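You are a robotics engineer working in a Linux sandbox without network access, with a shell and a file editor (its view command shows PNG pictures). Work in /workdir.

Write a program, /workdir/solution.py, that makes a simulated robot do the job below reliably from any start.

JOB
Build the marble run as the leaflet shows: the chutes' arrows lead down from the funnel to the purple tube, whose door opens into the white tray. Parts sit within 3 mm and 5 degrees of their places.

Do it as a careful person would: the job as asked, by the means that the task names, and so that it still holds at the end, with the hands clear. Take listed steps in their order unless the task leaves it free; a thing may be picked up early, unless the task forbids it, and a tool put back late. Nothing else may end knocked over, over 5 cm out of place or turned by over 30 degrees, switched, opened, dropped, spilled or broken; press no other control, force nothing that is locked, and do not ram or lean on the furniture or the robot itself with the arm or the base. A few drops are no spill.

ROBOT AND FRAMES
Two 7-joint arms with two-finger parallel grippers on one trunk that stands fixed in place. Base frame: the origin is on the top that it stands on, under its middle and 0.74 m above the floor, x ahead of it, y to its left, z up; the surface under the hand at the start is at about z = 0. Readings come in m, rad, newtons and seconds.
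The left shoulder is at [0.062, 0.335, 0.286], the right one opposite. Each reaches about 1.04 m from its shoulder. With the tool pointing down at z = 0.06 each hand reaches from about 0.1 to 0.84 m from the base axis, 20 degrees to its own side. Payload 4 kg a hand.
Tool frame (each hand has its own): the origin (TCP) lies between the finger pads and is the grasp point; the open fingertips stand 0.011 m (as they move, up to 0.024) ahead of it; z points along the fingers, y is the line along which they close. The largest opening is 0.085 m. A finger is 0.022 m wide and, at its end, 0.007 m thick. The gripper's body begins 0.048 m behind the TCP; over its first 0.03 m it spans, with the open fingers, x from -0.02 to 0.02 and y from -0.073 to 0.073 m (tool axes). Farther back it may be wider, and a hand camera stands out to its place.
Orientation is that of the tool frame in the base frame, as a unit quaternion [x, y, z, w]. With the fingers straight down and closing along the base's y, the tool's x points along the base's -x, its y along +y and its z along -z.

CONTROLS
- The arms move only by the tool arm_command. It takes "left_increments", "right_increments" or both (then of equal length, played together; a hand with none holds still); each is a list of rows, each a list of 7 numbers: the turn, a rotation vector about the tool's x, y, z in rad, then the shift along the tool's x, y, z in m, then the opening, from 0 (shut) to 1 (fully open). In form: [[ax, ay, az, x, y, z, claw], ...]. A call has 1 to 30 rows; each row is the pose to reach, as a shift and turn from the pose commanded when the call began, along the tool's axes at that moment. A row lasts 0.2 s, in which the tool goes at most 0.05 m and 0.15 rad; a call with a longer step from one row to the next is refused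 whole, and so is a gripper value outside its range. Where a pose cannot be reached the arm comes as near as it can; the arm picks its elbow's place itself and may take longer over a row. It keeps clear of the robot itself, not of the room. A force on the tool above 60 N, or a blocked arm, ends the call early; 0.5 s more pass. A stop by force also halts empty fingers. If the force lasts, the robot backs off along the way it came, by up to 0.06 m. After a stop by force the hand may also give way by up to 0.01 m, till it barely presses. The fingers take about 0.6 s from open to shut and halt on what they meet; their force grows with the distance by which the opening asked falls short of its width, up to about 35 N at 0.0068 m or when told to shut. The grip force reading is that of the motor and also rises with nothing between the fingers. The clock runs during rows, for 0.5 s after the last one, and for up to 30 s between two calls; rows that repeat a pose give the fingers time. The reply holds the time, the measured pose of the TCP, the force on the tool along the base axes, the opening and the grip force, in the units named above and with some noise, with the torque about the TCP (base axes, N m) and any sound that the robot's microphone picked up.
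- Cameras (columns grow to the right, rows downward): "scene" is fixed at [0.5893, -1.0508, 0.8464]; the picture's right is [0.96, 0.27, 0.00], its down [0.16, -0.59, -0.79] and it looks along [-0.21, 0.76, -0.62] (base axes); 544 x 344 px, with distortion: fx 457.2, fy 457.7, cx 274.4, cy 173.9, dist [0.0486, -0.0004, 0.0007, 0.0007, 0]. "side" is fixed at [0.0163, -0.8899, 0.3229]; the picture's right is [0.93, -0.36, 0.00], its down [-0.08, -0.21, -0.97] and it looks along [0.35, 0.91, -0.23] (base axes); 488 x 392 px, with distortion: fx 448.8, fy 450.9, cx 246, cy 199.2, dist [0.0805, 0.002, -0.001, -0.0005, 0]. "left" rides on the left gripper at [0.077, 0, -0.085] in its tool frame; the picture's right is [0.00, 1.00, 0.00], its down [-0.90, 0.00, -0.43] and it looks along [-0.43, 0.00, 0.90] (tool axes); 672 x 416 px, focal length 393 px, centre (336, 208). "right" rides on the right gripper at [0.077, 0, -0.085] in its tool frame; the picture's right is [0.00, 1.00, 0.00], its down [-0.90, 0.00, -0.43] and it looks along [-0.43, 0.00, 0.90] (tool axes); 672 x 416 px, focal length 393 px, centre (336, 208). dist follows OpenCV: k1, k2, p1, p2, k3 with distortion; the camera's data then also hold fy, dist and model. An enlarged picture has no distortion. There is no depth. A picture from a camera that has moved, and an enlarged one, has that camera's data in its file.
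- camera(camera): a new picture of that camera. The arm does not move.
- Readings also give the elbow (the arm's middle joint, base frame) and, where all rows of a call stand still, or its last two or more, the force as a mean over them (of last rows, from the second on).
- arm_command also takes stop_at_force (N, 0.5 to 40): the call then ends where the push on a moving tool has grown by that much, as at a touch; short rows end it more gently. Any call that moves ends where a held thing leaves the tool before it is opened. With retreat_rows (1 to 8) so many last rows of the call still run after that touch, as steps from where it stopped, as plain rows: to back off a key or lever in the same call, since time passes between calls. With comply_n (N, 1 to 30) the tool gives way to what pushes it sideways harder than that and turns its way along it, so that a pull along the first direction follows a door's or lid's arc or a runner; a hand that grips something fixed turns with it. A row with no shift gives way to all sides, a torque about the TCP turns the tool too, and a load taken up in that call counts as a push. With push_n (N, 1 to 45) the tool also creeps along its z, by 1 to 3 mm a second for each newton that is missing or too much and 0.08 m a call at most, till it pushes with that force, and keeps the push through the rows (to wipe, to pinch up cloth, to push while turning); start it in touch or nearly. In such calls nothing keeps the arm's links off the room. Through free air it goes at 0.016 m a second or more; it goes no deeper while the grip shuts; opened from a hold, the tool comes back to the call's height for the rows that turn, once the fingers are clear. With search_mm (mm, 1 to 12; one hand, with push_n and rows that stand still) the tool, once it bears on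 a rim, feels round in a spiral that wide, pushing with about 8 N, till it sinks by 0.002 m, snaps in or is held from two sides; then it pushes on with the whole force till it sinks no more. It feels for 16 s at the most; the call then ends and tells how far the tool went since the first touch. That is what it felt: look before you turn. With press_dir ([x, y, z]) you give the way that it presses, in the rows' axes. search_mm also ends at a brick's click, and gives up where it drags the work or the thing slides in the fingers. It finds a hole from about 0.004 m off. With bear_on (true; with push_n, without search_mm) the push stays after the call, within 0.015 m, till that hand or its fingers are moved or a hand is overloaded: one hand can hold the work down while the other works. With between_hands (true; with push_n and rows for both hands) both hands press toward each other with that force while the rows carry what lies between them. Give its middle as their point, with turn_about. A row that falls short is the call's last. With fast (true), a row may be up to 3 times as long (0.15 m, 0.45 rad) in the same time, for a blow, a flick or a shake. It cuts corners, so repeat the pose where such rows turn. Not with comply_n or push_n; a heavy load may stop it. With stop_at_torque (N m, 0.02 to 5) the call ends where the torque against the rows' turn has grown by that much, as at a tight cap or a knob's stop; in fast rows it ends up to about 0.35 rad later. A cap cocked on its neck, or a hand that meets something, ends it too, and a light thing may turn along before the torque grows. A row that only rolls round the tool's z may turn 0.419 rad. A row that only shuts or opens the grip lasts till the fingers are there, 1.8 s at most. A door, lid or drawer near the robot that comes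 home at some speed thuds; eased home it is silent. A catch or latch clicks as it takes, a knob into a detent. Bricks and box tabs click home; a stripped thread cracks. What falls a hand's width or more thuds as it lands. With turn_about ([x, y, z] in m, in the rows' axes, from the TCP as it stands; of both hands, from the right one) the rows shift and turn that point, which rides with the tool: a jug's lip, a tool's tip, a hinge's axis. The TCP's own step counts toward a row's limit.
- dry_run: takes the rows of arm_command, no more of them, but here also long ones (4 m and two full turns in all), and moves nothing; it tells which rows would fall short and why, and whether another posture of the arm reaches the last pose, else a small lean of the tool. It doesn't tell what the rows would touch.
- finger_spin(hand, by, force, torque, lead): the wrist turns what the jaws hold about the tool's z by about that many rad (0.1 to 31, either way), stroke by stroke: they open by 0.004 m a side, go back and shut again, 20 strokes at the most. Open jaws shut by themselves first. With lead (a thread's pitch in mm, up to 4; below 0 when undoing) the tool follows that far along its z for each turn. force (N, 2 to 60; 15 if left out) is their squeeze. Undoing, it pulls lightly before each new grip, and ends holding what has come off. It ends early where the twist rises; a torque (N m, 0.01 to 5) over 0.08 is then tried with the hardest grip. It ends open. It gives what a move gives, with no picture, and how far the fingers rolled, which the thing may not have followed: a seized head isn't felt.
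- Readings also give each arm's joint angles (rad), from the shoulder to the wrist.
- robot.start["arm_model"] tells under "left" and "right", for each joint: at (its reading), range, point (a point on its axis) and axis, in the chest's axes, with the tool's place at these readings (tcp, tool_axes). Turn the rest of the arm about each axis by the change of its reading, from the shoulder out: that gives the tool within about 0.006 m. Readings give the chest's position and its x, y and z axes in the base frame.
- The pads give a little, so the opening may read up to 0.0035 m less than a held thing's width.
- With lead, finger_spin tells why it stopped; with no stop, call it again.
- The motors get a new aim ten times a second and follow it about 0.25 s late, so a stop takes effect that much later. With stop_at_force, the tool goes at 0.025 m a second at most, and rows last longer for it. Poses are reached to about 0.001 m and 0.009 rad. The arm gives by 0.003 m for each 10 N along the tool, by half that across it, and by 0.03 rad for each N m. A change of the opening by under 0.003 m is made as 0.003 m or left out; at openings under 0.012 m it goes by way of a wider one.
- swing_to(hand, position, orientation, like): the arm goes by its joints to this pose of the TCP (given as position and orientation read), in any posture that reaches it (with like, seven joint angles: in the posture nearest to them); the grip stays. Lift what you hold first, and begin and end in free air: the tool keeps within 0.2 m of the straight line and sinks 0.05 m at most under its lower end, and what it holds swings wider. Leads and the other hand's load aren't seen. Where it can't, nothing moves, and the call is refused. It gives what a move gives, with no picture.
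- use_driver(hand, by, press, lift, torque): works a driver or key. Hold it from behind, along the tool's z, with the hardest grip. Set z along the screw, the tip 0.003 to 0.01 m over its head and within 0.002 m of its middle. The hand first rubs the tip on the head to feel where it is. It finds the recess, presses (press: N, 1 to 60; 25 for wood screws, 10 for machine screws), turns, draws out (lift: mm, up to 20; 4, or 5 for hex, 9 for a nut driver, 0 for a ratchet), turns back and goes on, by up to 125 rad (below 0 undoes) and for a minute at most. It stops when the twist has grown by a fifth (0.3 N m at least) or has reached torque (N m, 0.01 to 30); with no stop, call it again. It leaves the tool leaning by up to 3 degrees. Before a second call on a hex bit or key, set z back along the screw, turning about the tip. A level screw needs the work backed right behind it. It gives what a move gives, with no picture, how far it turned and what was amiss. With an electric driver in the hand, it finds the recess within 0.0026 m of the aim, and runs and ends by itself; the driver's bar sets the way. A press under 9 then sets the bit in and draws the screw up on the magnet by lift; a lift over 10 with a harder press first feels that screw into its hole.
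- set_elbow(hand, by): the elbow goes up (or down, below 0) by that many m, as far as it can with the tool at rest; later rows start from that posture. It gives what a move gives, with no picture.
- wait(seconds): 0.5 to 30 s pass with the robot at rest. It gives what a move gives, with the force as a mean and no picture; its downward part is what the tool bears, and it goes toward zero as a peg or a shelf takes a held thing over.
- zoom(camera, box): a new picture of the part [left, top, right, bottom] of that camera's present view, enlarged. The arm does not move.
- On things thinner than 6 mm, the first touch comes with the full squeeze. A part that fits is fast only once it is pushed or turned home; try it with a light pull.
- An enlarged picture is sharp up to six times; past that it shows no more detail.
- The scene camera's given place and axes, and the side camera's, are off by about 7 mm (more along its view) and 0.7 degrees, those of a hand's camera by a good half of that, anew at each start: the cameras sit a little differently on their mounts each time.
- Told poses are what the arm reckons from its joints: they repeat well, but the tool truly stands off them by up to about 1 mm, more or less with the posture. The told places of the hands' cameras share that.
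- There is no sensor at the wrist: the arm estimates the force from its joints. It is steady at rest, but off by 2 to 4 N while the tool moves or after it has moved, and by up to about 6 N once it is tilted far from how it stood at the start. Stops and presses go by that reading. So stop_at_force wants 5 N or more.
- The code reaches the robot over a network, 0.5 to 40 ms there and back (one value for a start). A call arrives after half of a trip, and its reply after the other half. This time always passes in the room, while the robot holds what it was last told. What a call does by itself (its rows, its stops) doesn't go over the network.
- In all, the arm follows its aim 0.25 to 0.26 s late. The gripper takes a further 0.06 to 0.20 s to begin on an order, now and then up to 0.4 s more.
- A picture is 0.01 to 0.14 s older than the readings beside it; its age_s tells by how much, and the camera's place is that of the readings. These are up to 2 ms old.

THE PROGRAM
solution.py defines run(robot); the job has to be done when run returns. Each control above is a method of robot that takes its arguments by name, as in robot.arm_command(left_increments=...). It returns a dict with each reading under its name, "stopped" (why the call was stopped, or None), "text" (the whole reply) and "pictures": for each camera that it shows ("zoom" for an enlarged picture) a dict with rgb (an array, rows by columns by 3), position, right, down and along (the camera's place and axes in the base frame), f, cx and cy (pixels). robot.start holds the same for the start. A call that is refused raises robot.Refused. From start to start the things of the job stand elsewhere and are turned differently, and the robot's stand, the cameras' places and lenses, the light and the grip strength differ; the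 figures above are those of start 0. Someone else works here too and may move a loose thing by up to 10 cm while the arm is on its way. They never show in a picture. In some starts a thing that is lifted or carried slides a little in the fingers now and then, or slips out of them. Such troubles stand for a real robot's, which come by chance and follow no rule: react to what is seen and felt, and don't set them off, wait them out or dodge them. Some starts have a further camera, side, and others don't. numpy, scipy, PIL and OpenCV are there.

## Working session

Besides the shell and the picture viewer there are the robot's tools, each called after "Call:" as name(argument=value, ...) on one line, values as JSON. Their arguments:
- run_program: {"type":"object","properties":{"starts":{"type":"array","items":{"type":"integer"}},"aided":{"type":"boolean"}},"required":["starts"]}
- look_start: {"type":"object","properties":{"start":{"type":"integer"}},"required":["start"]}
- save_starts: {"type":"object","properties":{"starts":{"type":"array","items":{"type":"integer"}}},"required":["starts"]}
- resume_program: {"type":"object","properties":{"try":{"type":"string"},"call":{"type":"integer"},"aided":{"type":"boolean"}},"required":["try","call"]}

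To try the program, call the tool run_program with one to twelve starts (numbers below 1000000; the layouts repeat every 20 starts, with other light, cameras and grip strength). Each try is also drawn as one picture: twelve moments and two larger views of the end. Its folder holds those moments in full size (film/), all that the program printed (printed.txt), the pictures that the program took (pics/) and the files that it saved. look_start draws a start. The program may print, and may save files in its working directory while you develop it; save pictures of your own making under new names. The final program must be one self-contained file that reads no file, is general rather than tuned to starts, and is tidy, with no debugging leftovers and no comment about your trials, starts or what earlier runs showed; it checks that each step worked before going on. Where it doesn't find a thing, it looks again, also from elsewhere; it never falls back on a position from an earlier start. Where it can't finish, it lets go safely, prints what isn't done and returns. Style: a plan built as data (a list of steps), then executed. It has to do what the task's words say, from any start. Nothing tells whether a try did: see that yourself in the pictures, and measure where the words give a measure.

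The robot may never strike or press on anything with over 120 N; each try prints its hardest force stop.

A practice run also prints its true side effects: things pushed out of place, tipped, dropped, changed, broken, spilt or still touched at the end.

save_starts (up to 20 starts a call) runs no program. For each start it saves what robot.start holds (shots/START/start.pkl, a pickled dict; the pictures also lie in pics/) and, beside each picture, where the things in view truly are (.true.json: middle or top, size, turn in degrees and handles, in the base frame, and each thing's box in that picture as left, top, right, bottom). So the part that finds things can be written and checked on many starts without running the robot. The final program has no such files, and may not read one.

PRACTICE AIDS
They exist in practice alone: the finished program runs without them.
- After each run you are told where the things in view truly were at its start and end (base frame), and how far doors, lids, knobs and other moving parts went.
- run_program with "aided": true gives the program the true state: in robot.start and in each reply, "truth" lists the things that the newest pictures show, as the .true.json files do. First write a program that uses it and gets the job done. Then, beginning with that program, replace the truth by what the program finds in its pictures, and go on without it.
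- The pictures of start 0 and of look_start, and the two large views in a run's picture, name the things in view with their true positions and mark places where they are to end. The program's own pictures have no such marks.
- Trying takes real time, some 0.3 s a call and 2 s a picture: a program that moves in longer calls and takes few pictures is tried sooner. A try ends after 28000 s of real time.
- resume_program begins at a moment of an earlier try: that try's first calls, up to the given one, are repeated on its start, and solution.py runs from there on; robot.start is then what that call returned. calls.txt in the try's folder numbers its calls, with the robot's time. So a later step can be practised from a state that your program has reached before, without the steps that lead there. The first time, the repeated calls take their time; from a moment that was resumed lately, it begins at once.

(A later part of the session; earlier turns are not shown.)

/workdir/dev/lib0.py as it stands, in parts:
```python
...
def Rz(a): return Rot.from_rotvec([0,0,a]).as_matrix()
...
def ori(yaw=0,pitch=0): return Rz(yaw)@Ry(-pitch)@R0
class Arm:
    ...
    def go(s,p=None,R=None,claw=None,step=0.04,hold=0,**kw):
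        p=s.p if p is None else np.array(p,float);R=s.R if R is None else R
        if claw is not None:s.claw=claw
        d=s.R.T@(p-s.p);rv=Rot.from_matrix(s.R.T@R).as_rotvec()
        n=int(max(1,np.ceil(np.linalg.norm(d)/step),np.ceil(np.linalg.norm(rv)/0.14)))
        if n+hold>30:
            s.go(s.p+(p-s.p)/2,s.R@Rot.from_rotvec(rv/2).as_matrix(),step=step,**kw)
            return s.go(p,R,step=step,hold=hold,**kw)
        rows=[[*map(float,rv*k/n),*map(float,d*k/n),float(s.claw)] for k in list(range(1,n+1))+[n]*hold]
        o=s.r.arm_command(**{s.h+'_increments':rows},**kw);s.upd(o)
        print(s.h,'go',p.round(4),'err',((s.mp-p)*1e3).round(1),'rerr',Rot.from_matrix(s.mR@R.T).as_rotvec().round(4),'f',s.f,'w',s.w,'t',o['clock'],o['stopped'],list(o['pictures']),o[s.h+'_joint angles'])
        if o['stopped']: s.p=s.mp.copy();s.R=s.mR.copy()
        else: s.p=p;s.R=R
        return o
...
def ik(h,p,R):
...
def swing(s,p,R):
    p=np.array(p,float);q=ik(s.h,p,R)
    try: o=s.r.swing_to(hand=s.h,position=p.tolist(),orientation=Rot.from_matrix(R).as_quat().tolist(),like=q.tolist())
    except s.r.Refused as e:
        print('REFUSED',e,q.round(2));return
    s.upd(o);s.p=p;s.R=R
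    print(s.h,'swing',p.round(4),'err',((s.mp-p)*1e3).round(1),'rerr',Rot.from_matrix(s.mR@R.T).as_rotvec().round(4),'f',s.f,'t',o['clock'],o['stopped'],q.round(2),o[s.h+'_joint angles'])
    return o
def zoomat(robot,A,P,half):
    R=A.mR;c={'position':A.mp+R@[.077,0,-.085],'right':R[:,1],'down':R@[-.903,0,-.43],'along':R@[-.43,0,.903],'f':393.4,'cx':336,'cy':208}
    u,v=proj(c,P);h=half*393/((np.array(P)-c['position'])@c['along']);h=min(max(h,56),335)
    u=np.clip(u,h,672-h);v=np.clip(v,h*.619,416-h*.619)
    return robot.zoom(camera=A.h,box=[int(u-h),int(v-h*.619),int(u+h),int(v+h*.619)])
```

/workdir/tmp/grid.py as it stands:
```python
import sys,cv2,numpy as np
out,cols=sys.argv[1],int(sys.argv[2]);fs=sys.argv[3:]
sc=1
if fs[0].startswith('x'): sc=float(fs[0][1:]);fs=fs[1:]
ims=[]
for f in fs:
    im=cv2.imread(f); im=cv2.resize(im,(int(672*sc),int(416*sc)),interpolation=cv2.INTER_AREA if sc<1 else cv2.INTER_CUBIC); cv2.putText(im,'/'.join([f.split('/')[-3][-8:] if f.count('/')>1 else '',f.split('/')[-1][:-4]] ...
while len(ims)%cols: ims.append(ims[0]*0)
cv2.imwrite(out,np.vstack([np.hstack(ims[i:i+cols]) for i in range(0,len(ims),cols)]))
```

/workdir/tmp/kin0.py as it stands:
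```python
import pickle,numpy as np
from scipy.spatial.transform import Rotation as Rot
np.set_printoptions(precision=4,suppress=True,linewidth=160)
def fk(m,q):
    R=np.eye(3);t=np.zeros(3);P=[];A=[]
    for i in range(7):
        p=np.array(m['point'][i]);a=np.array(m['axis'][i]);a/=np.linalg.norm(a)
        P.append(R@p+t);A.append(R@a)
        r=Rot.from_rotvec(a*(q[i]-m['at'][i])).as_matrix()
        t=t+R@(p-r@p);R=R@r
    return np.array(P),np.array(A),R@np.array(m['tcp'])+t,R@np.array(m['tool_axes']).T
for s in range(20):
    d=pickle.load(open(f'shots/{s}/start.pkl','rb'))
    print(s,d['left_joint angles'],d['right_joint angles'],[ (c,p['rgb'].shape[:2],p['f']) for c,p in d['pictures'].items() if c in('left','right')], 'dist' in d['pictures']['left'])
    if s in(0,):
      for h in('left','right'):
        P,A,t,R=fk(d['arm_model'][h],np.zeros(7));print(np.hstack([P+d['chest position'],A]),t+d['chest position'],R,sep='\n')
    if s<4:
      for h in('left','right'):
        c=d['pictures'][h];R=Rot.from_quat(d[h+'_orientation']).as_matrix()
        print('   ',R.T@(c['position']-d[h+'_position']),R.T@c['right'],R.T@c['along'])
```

View /workdir/tmp/a.png

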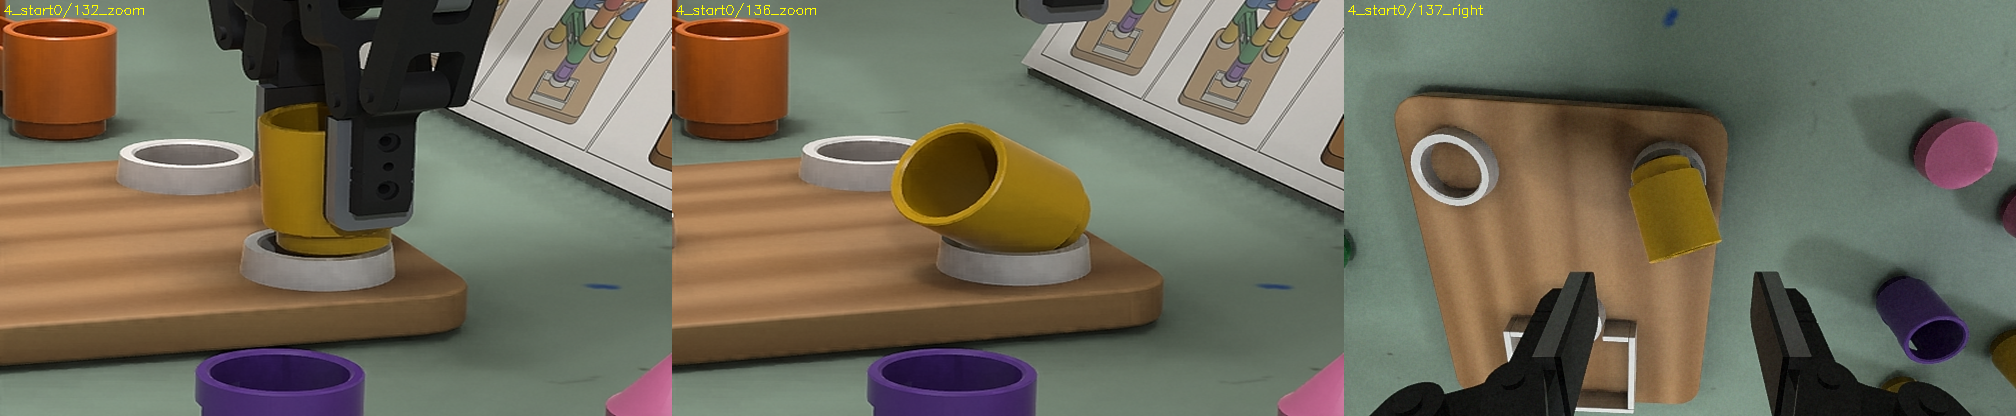

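```bash
cd /workdir; cat dev/lib0.py > solution.py; cat >> solution.py <<'E'
def campose(target,dist,yaw,pitch):
    R=ori(yaw,pitch);al=R@np.array([-.43,0,.903]);c=np.array(target)-al*dist
    return c-R@np.array([.077,0,-.085]),R
def run(robot):
    T={}
    for t in robot.start['truth']: T.setdefault(t['name'],[]).append(t)
    L=Arm(robot,'left');A=Arm(robot,'right')
    L.go(L.p+[-.05,0,.1]);A.go(A.p+[0,0,0.05])
    swing(L,[0.40,0.28,0.30],ori(np.pi,0))
    swing(A,[0.36,-0.25,0.40],ori(np.pi,-0.44))
    b=T['marble run base'][0];Rb=Rz(np.radians(b['yaw']));cb=np.array(b['centre'])
    S=[cb+Rb@v for v in ([0.055,0.07,.011],[-0.055,0.07,.011],[0,-0.025,.011])];m=np.mean(S,0)
    for d,yaw,pitch in ((.22,3.8,0),(.34,3.8,-.44),(.22,2.2,0),(.22,1.2,0),(.22,5.4,0),(.22,6.4,0),(.22,3.8,-.6)):
        swing(A,*campose(m,d,yaw,pitch));robot.wait(seconds=0.5)
        robot.camera(camera='right')
        for s in S: zoomat(robot,A,s,0.04)
    show=np.array([0.42,-0.25,0.30])
    swing(A,show,ori(np.pi))
    swing(L,*campose(show,0.22,-np.pi/2,1.126))
    def present(c,z,yaw,op,yaws,half=0.045,offs=(0,)):
        R=ori(yaw)
        swing(A,[c[0],c[1],0.16],R);A.go(claw=op)
        A.go([c[0],c[1],0.1],hold=1);robot.camera(camera='right')
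        A.go([c[0],c[1],z],stop_at_force=8);A.go(claw=0);robot.camera(camera='right')
        A.go([c[0],c[1],0.16],hold=1);robot.camera(camera='right')
        for y in yaws:
            swing(A,show+[0,0,z-0.02],ori(y));robot.wait(seconds=0.5)
            for o in offs: zoomat(robot,L,show+[o,0,0],half)
        swing(A,[c[0],c[1],0.16],R);A.go([c[0],c[1],z+0.0005],step=0.02);A.go(claw=op);A.go([c[0],c[1],0.16])
    present([0.337,-0.223],0.05,np.radians(144),0.7,[np.pi,np.pi/2])
    present([0.401,-0.284],0.032,np.radians(225),0.7,[np.pi/2])
    present([0.508,-0.338],0.04,np.radians(180),0.95,[np.pi/2])
    present([0.292,-0.314],0.05,np.radians(90),0.65,[np.pi/2])
    swing(L,[0.40,0.28,0.30],ori(np.pi,0))
    L,A=A,L
    c=[0.365,0.195];R=ori(np.radians(103))
    swing(A,[c[0],c[1],0.16],R);A.go(claw=0.55);A.go([c[0],c[1],0.1]);A.go([c[0],c[1],0.036],stop_at_force=8);A.go(claw=0);robot.camera(camera='left')
    A.go([c[0],c[1],0.16],hold=1);robot.camera(camera='left')
    show=np.array([0.42,0.22,0.30])
    swing(A,show+[0,0,.016],ori(np.pi))
    swing(L,*campose(show,0.25,np.pi/2,1.126));robot.wait(seconds=0.5)
    zoomat(robot,L,show,0.085)
    for o in (-.05,.05): zoomat(robot,L,show+[o,0,0],0.045)
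    A.go(A.p+[0,0,0.08],hold=2);zoomat(robot,L,show+[0,0,.08],0.085)
E
```

```text
(no output)
```

Call:
run_program(starts=[0], aided=true)

```text
start 0: the program ran to its end; ended at 226 s after 132 calls; force stops 0; side effects: run chute is still touched; picture: runs/005_start0/film.png
truly, at the start (base frame, m): marble run base middle [0.354, -0.013, 0.015], turned -96.0 degrees; purple exit tube middle [0.337, -0.223, 0.022], turned 144.0 degrees; yellow tube middle [0.283, -0.387, 0.022], turned 30.0 degrees; yellow tube middle [0.247, -0.245, 0.022], turned 3.0 degrees; yellow tube middle [0.292, -0.314, 0.022], turned 137.0 degrees; yellow tube middle [0.183, -0.36, 0.022], turned -132.0 degrees; yellow tube middle [0.429, -0.398, 0.022], turned -126.0 degrees; green chute middle [0.365, 0.195, 0.022], turned -77.0 degrees; blue chute middle [0.136, 0.105, 0.022], turned -79.0 degrees; orange chute middle [0.443, 0.214, 0.022], turned 88.0 degrees; red chute middle [0.124, -0.13, 0.022], turned -45.0 degrees; teal funnel middle [0.508, -0.338, 0.019], turned -16.0 degrees; pink turret roof middle [0.401, -0.284, 0.019], turned 21.0 degrees; pink turret roof middle [0.438, -0.223, 0.019], turned -100.0 degrees; marble run leaflet middle [0.654, -0.004, 0.133], turned -93.0 degrees; jupiter ball middle [0.421, -0.475, 0.052], turned -170.0 degrees
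truly, at the end (base frame, m): marble run base middle [0.354, -0.013, 0.015], turned -96.0 degrees; purple exit tube middle [0.337, -0.224, 0.022], turned 144.0 degrees; yellow tube middle [0.283, -0.387, 0.022], turned 30.0 degrees; yellow tube middle [0.247, -0.245, 0.022], turned 3.0 degrees; yellow tube middle [0.292, -0.314, 0.022], turned 137.0 degrees; yellow tube middle [0.183, -0.36, 0.022], turned -132.0 degrees; yellow tube middle [0.429, -0.398, 0.022], turned -126.0 degrees; green chute middle [0.419, 0.22, 0.382], turned 0.0 degrees; blue chute middle [0.136, 0.105, 0.022], turned -79.0 degrees; orange chute middle [0.443, 0.214, 0.022], turned 88.0 degrees; red chute middle [0.124, -0.13, 0.022], turned -45.0 degrees; teal funnel middle [0.509, -0.339, 0.019], turned -16.0 degrees; pink turret roof middle [0.402, -0.284, 0.019], turned 21.0 degrees; pink turret roof middle [0.438, -0.223, 0.019], turned -100.0 degrees; marble run leaflet middle [0.654, -0.004, 0.133], turned -93.0 degrees
1.7  1.4] t 193.9 None [ 0.07  0.06  0.    2.36 -0.    0.72 -1.64] [0.096, 0.058, 0.035, 2.363, -0.003, 0.719, -1.627]
right go [ 0.292  -0.314   0.0505] err [-0.4  0.3 -0.3] rerr [0.     0.     0.0014] f [2.4 1.  0.3] w 0.036 t 195.7 None [] [0.082, 0.426, 0.021, 2.531, -0.045, 0.183, -1.587]
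right go [ 0.292  -0.314   0.0505] err [-0.4  0.3 -0.4] rerr [-0.     -0.0028  0.0014] f [2.2 1.  0.7] w 0.056 t 196.8 None [] [0.082, 0.428, 0.021, 2.531, -0.045, 0.183, -1.587]
right go [ 0.292 -0.314  0.16 ] err [0.1 0.3 0.7] rerr [-0.     -0.0057  0.0028] f [2.5 0.4 2.2] w 0.056 t 197.9 None [] [0.079, 0.054, 0.012, 2.363, 0.0, 0.719, -1.634]
left swing [0.4  0.28 0.3 ] err [-0.3 -0.1  0.3] rerr [-0.004 -0.002  0.006] f [-0.4 -0.5 -3.3] t 202.9 None [ 0.15  0.1   0.    1.77  0.    1.27 -0.15] [0.187, 0.101, 0.052, 1.775, -0.009, 1.264, -0.138]
left swing [0.365 0.195 0.16 ] err [ 0.2  0.1 -0.4] rerr [ 0.0016 -0.0012 -0.0015] f [0.9 2.3 3.9] t 206.7 None [0.42 0.27 0.   2.09 0.   0.79 0.93] [0.386, 0.271, -0.037, 2.087, 0.017, 0.785, 0.915]
left go [0.365 0.195 0.16 ] err [ 0.2  0.1 -0.4] rerr [ 0.0016 -0.0012 -0.0015] f [1.  2.1 3.9] w 0.0472 t 207.8 None [] [0.386, 0.271, -0.037, 2.087, 0.017, 0.785, 0.915]
left go [0.365 0.195 0.1  ] err [-0.3  0.4 -0.8] rerr [ 0.0025  0.0031 -0.0015] f [-0.6 -0.2  0.2] w 0.0472 t 208.7 None [] [0.41, 0.401, -0.003, 2.169, 0.007, 0.574, 0.925]
left go [0.365 0.195 0.036] err [-0.3  0.  -0.6] rerr [ 0.0028  0.0003 -0.0015] f [0.4 0.4 0.7] w 0.0472 t 211.8 None [] [0.412, 0.567, -0.005, 2.225, 0.016, 0.349, 0.915]
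left go [0.365 0.195 0.036] err [-0.3  0.  -0.1] rerr [ 0.0016 -0.0012 -0.0015] f [0.2 1.7 1.1] w 0.026 t 212.9 None [] [0.412, 0.567, -0.005, 2.225, 0.017, 0.349, 0.915]
left go [0.365 0.195 0.16 ] err [-0.5 -0.1  0.6] rerr [ 0.0016 -0.0012 -0.0015] f [-0.9  2.3 -2.1] w 0.026 t 214.4 None [] [0.389, 0.267, -0.031, 2.087, 0.016, 0.787, 0.915]
left swing [0.42  0.22  0.316] err [-0.3  0.2 -0.1] rerr [ 0.     0.    -0.006] f [-0.3 -1.  -2.2] t 218.6 None [ 0.3   0.17  0.    1.64  0.    1.33 -0.3 ] [0.33, 0.168, 0.045, 1.644, -0.009, 1.328, -0.279]
right swing [0.42   0.0798 0.333 ] err [0.  0.3 0.2] rerr [-0.0049  0.      0.    ] f [1.2 0.9 1. ] t 223.5 None [ 0.35  0.37  0.    1.94 -1.44  1.03 -0.95] [0.325, 0.367, -0.028, 1.943, -1.431, 1.016, -0.951]
left go [0.42  0.22  0.396] err [-0.4  0.3  0. ] rerr [ 0.     0.    -0.006] f [ 0.3  0.1 -1. ] w 0.026 t 226.0 None [] [0.33, 0.145, 0.045, 1.414, -0.007, 1.581, -0.279]
```

```bash
cd /workdir; P=runs/005_start0; grep -E "REF|stopped" $P/printed.txt | cut -c1-250; grep -oE " w 0.0[0-9]+" $P/printed.txt | uniq | tr '\n' ' '; ls $P/pics/*.png | tail -n +33 | xargs -n1 basename | tr '\n' ' '; python3 tmp/grid.py tmp/a.png 3 $(ls $P/pics/*zoom.png | tail -n +22);  python3 tmp/grid.py tmp/b.png 3 x0.9 $(ls $P/pics/*t.png | tail -n +10)
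```

```text
 w 0.0852  w 0.06  w 0.036  w 0.06  w 0.0356  w 0.0596  w 0.0816  w 0.056  w 0.0812  w 0.0552  w 0.036  w 0.056  w 0.0472  w 0.026 063_right.png 066_right.png 068_right.png 072_zoom.png 076_zoom.png 086_right.png 089_right.png 092_right.png 096_zoom.png 106_right.png 109_right.png 111_right.png 115_zoom.png 124_right.png 128_right.png 130_right.png 133_zoom.png 146_left.png 148_left.png 153_zoom.png 154_zoom.png 155_zoom.png 157_zoom.png 
```

View /workdir/tmp/a.png

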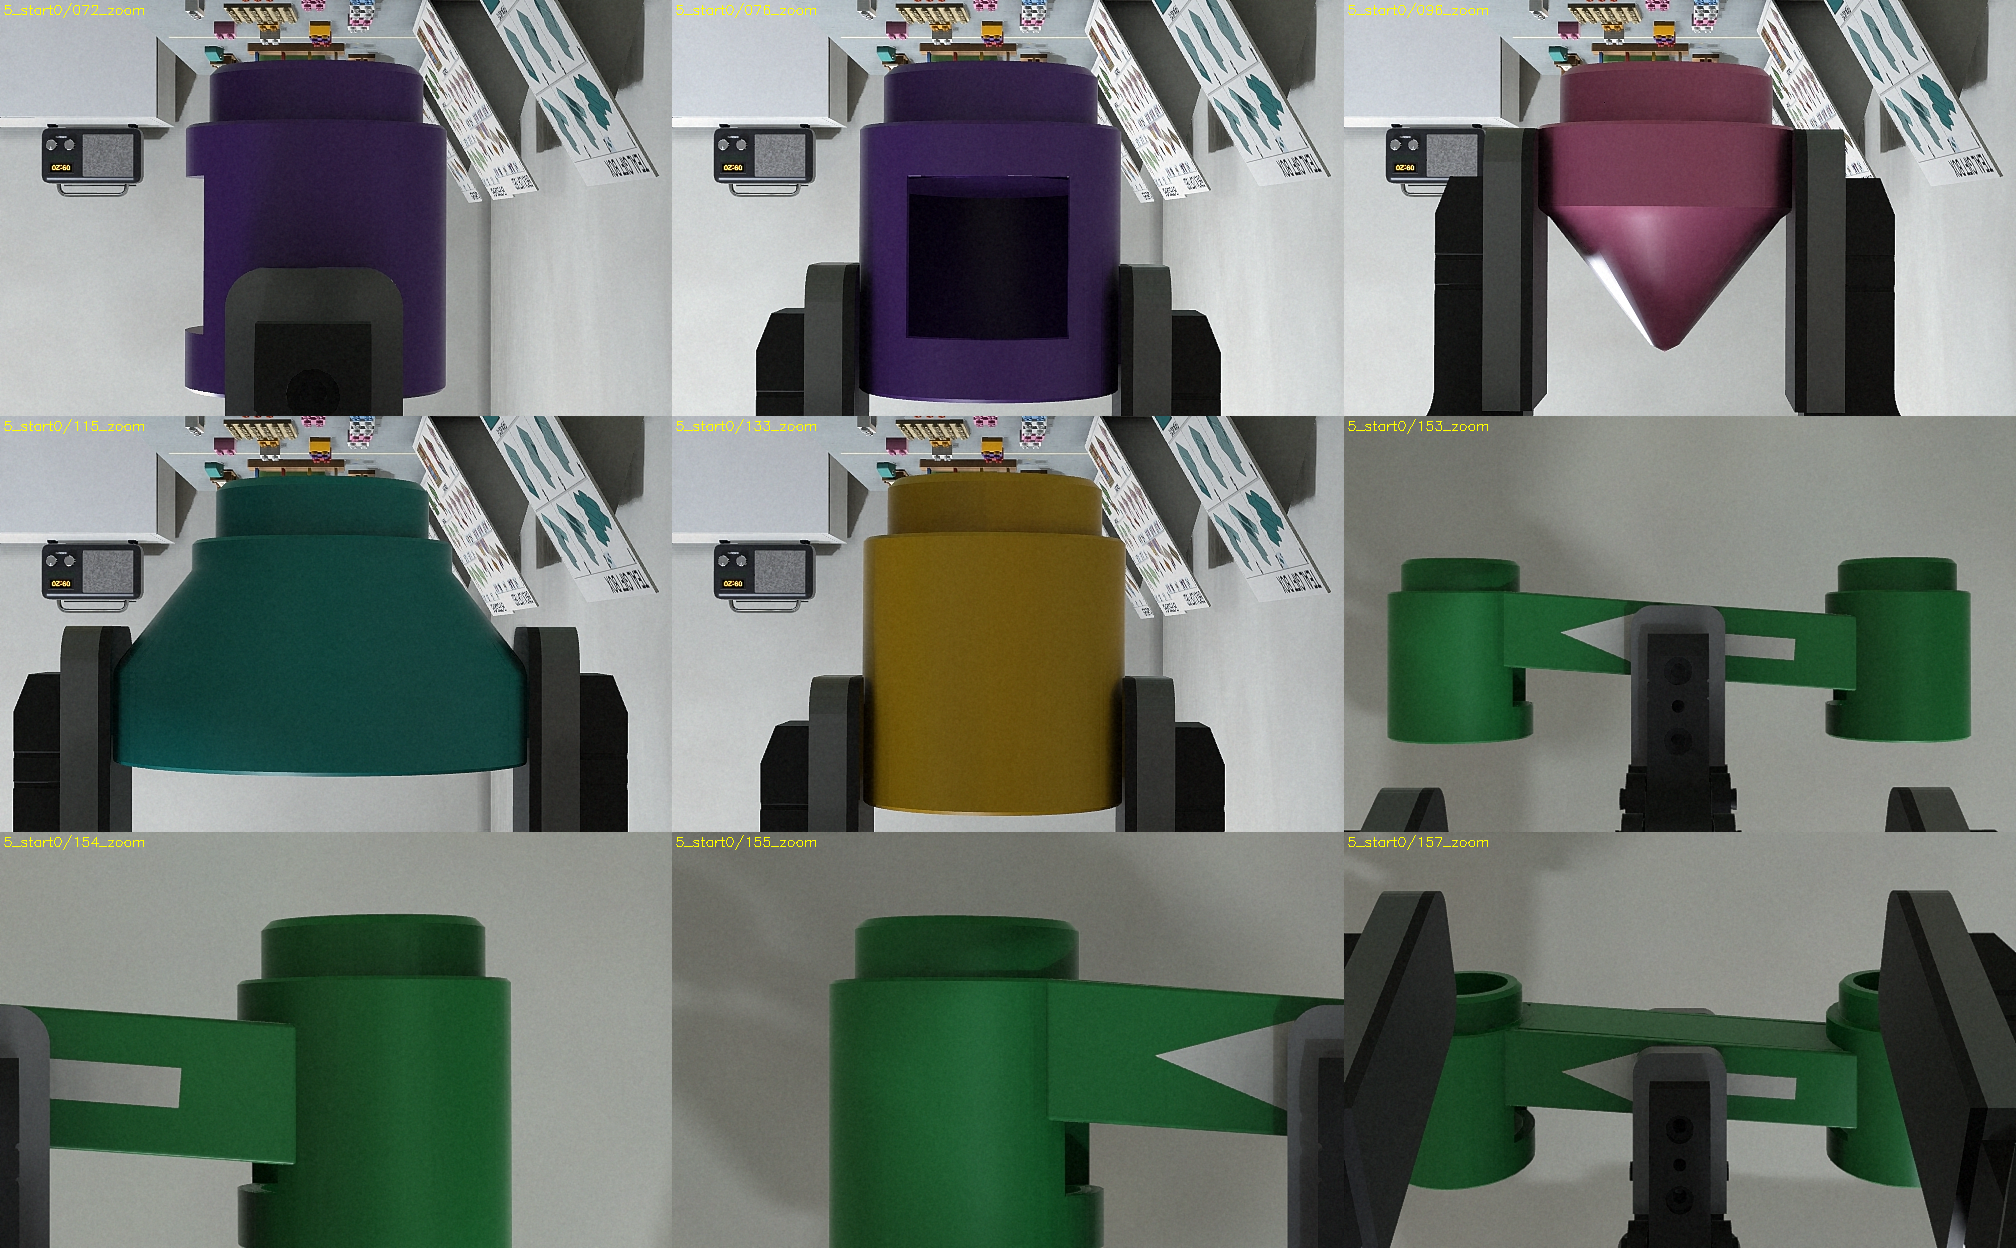

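View /workdir/tmp/b.png

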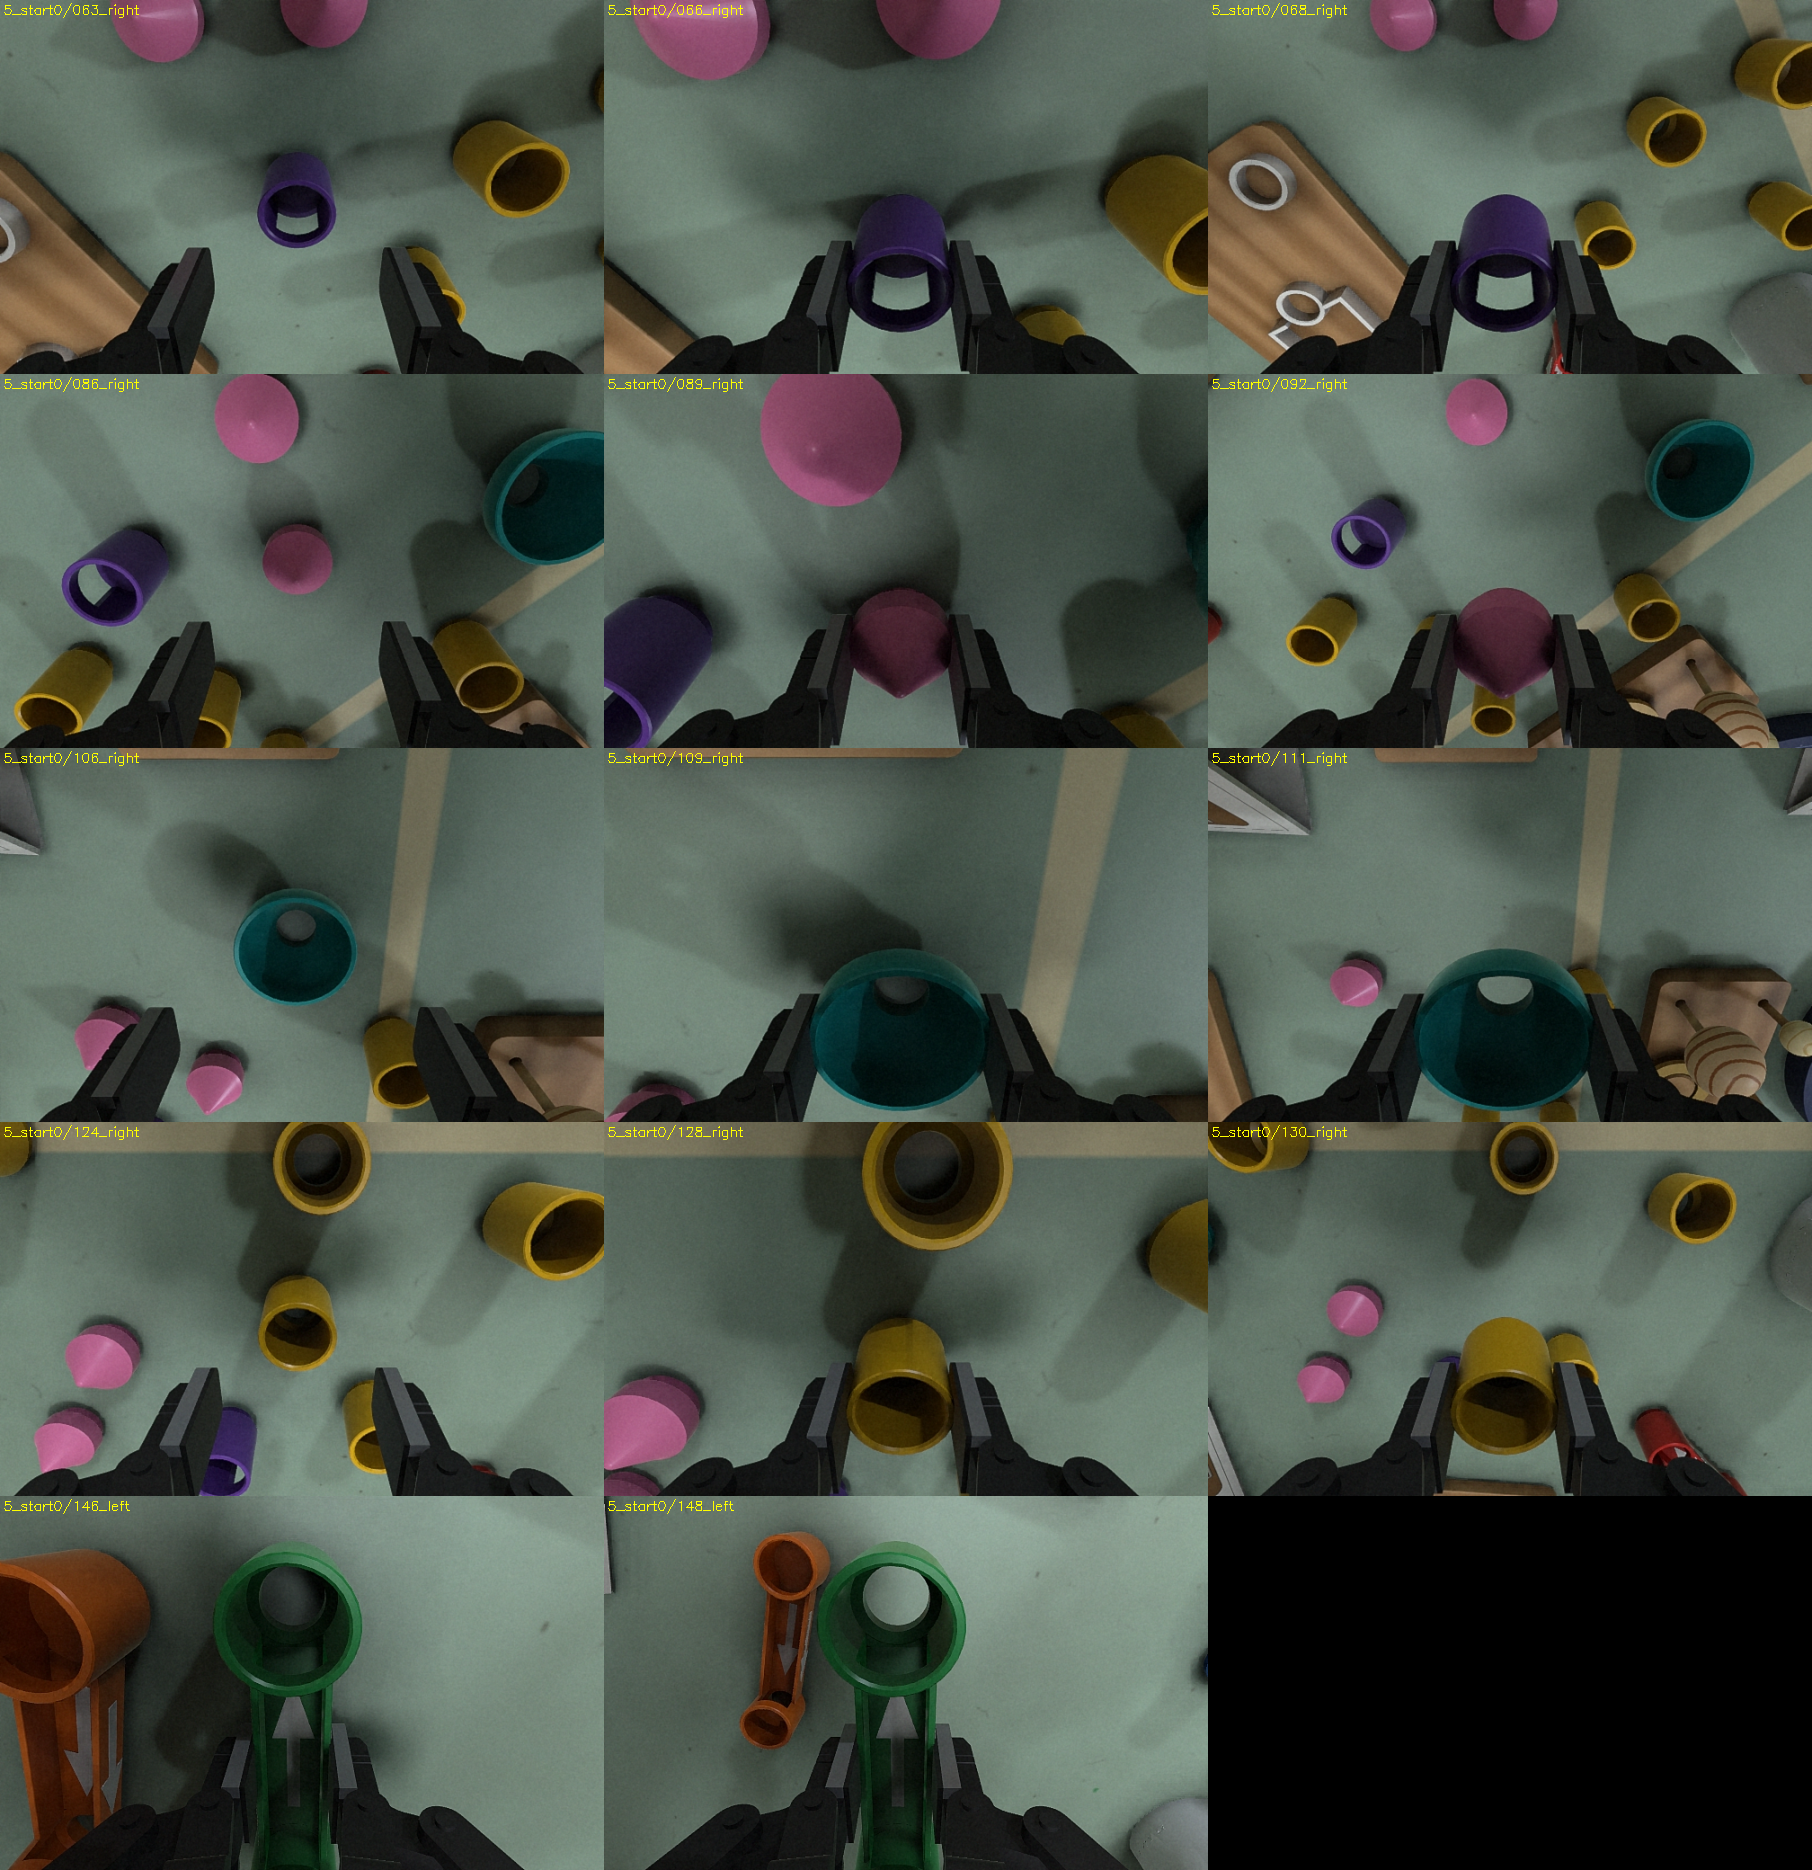

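```bash
cd /workdir; cat > tmp/swingchk.py <<'E'
import sys;sys.path.insert(0,'dev')
from lib0 import *
np.set_printoptions(precision=2,suppress=True,linewidth=160)
exec(open('tmp/kin0.py').read().split('for s in range')[0].replace('precision=4','precision=2'))
for s in range(20):
    d=pickle.load(open(f'shots/{s}/start.pkl','rb'));out=[]
    for h,sg in(('left',1),('right',-1)):
        q0=np.array(d[h+'_joint angles']);q1=ik(h,[0.44,sg*.26,.40],ori(np.pi,-.2))
        F=[fk(d['arm_model'][h],q0+(q1-q0)*t) for t in np.linspace(0,1,30)]
        tc=np.array([f[2] for f in F])+[0,0,.2856];el=np.array([f[0][3] for f in F])
        out+=[tc.min(0),tc.max(0),round(el[:,1].max(),2)]
    print(s,*out)
E
python3 tmp/swingchk.py
cat dev/lib0.py > solution.py; cat >> solution.py <<'E'
def campose(target,dist,yaw,pitch):
    R=ori(yaw,pitch);al=R@np.array([-.43,0,.903]);c=np.array(target)-al*dist
    return c-R@np.array([.077,0,-.085]),R
def run(robot):
    T={}
    for t in robot.start['truth']: T.setdefault(t['name'],[]).append(t)
    L=Arm(robot,'left');A=Arm(robot,'right')
    b=T['marble run base'][0];Rb=Rz(np.radians(b['yaw']));cb=np.array(b['centre'])
    for a,sg in((L,1),(A,-1)):
        a.go([min(a.p[0],0.44),a.p[1],0.40])
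    for a,sg in((L,1),(A,-1)):
        swing(a,[0.44,sg*0.26,0.40],ori(np.pi,-0.2))
    S=[cb+Rb@v for v in ([0.055,0.07,.011],[-0.055,0.07,.011],[0,-0.025,.011])];m=np.mean(S,0)
    for a,sg in((L,1),(A,-1)):
        robot.camera(camera=a.h)
        swing(a,[0.42,sg*0.04,0.40],ori(np.pi,-0.3));robot.camera(camera=a.h)
        swing(a,[0.34,sg*0.15,0.36],ori(np.pi,0.1));robot.camera(camera=a.h)
        hd=np.arctan2(m[1]-sg*.33,m[0]-.06)
        for d,yaw in ((.21,-2.4),(.21,-.8),(.36,0),(.21,.8),(.21,2.4)):
            p,R=campose(m,d,hd+np.pi+yaw,0)
            swing(a,p-R[:,0]*0.02,R);robot.wait(seconds=0.5)
            zoomat(robot,a,m,0.125)
        if sg<0:
            swing(a,*campose([cb[0]+0.29,cb[1]+0.04,0.12],0.42,0,0.35));robot.camera(camera=a.h)
        swing(a,[0.44,sg*0.26,0.40],ori(np.pi,-0.2))
E
```

```text
0 [0.44 0.03 0.24] [0.47 0.26 0.4 ] 0.33 [ 0.37 -0.38  0.32] [ 0.44 -0.26  0.45] -0.33
1 [ 0.44 -0.01  0.34] [0.54 0.26 0.4 ] 0.33 [ 0.44 -0.41  0.34] [ 0.45 -0.26  0.4 ] -0.24
2 [0.44 0.04 0.24] [0.47 0.26 0.4 ] 0.33 [ 0.38 -0.36  0.32] [ 0.44 -0.26  0.46] -0.33
3 [0.42 0.18 0.26] [0.44 0.26 0.4 ] 0.36 [ 0.44 -0.26  0.25] [ 0.54 -0.26  0.4 ] -0.33
4 [0.44 0.08 0.31] [0.46 0.26 0.4 ] 0.33 [ 0.44 -0.47  0.26] [ 0.48 -0.26  0.4 ] -0.3
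5 [0.4  0.23 0.31] [0.44 0.26 0.4 ] 0.49 [ 0.44 -0.26  0.3 ] [ 0.46 -0.08  0.4 ] -0.27
6 [0.44 0.26 0.24] [0.52 0.58 0.4 ] 0.37 [ 0.38 -0.26  0.34] [ 0.44 -0.01  0.4 ] -0.24
7 [0.44 0.03 0.24] [0.47 0.26 0.4 ] 0.33 [ 0.44 -0.43  0.26] [ 0.51 -0.26  0.4 ] -0.26
8 [0.44 0.21 0.25] [0.5  0.26 0.4 ] 0.37 [ 0.44 -0.26  0.29] [ 0.49 -0.23  0.4 ] -0.33
9 [0.44 0.04 0.34] [0.54 0.26 0.4 ] 0.33 [ 0.38 -0.35  0.31] [ 0.44 -0.26  0.46] -0.33
10 [0.43 0.15 0.3 ] [0.44 0.26 0.4 ] 0.35 [ 0.44 -0.26  0.28] [ 0.5  -0.21  0.4 ] -0.33
11 [0.44 0.26 0.33] [0.46 0.29 0.4 ] 0.46 [ 0.43 -0.26  0.34] [ 0.44 -0.17  0.4 ] -0.33
12 [0.44 0.09 0.32] [0.46 0.26 0.4 ] 0.33 [ 0.44 -0.41  0.32] [ 0.52 -0.26  0.4 ] -0.25
13 [0.44 0.07 0.33] [0.54 0.26 0.4 ] 0.33 [ 0.44 -0.56  0.29] [ 0.51 -0.26  0.4 ] -0.33
14 [0.44 0.12 0.32] [0.45 0.26 0.4 ] 0.33 [ 0.44 -0.26  0.31] [ 0.49 -0.24  0.4 ] -0.33
15 [0.38 0.25 0.29] [0.44 0.26 0.4 ] 0.5 [ 0.44 -0.26  0.34] [ 0.45 -0.12  0.4 ] -0.32
16 [0.43 0.16 0.29] [0.44 0.26 0.4 ] 0.33 [ 0.43 -0.26  0.34] [ 0.44 -0.16  0.4 ] -0.33
17 [0.44 0.26 0.32] [0.46 0.29 0.4 ] 0.45 [ 0.44 -0.26  0.24] [ 0.47 -0.06  0.4 ] -0.27
18 [0.44 0.13 0.32] [0.45 0.26 0.4 ] 0.33 [ 0.44 -0.26  0.33] [ 0.48 -0.25  0.4 ] -0.33
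19 [0.43 0.16 0.29] [0.44 0.26 0.4 ] 0.34 [ 0.4  -0.26  0.28] [ 0.44 -0.22  0.4 ] -0.33
```

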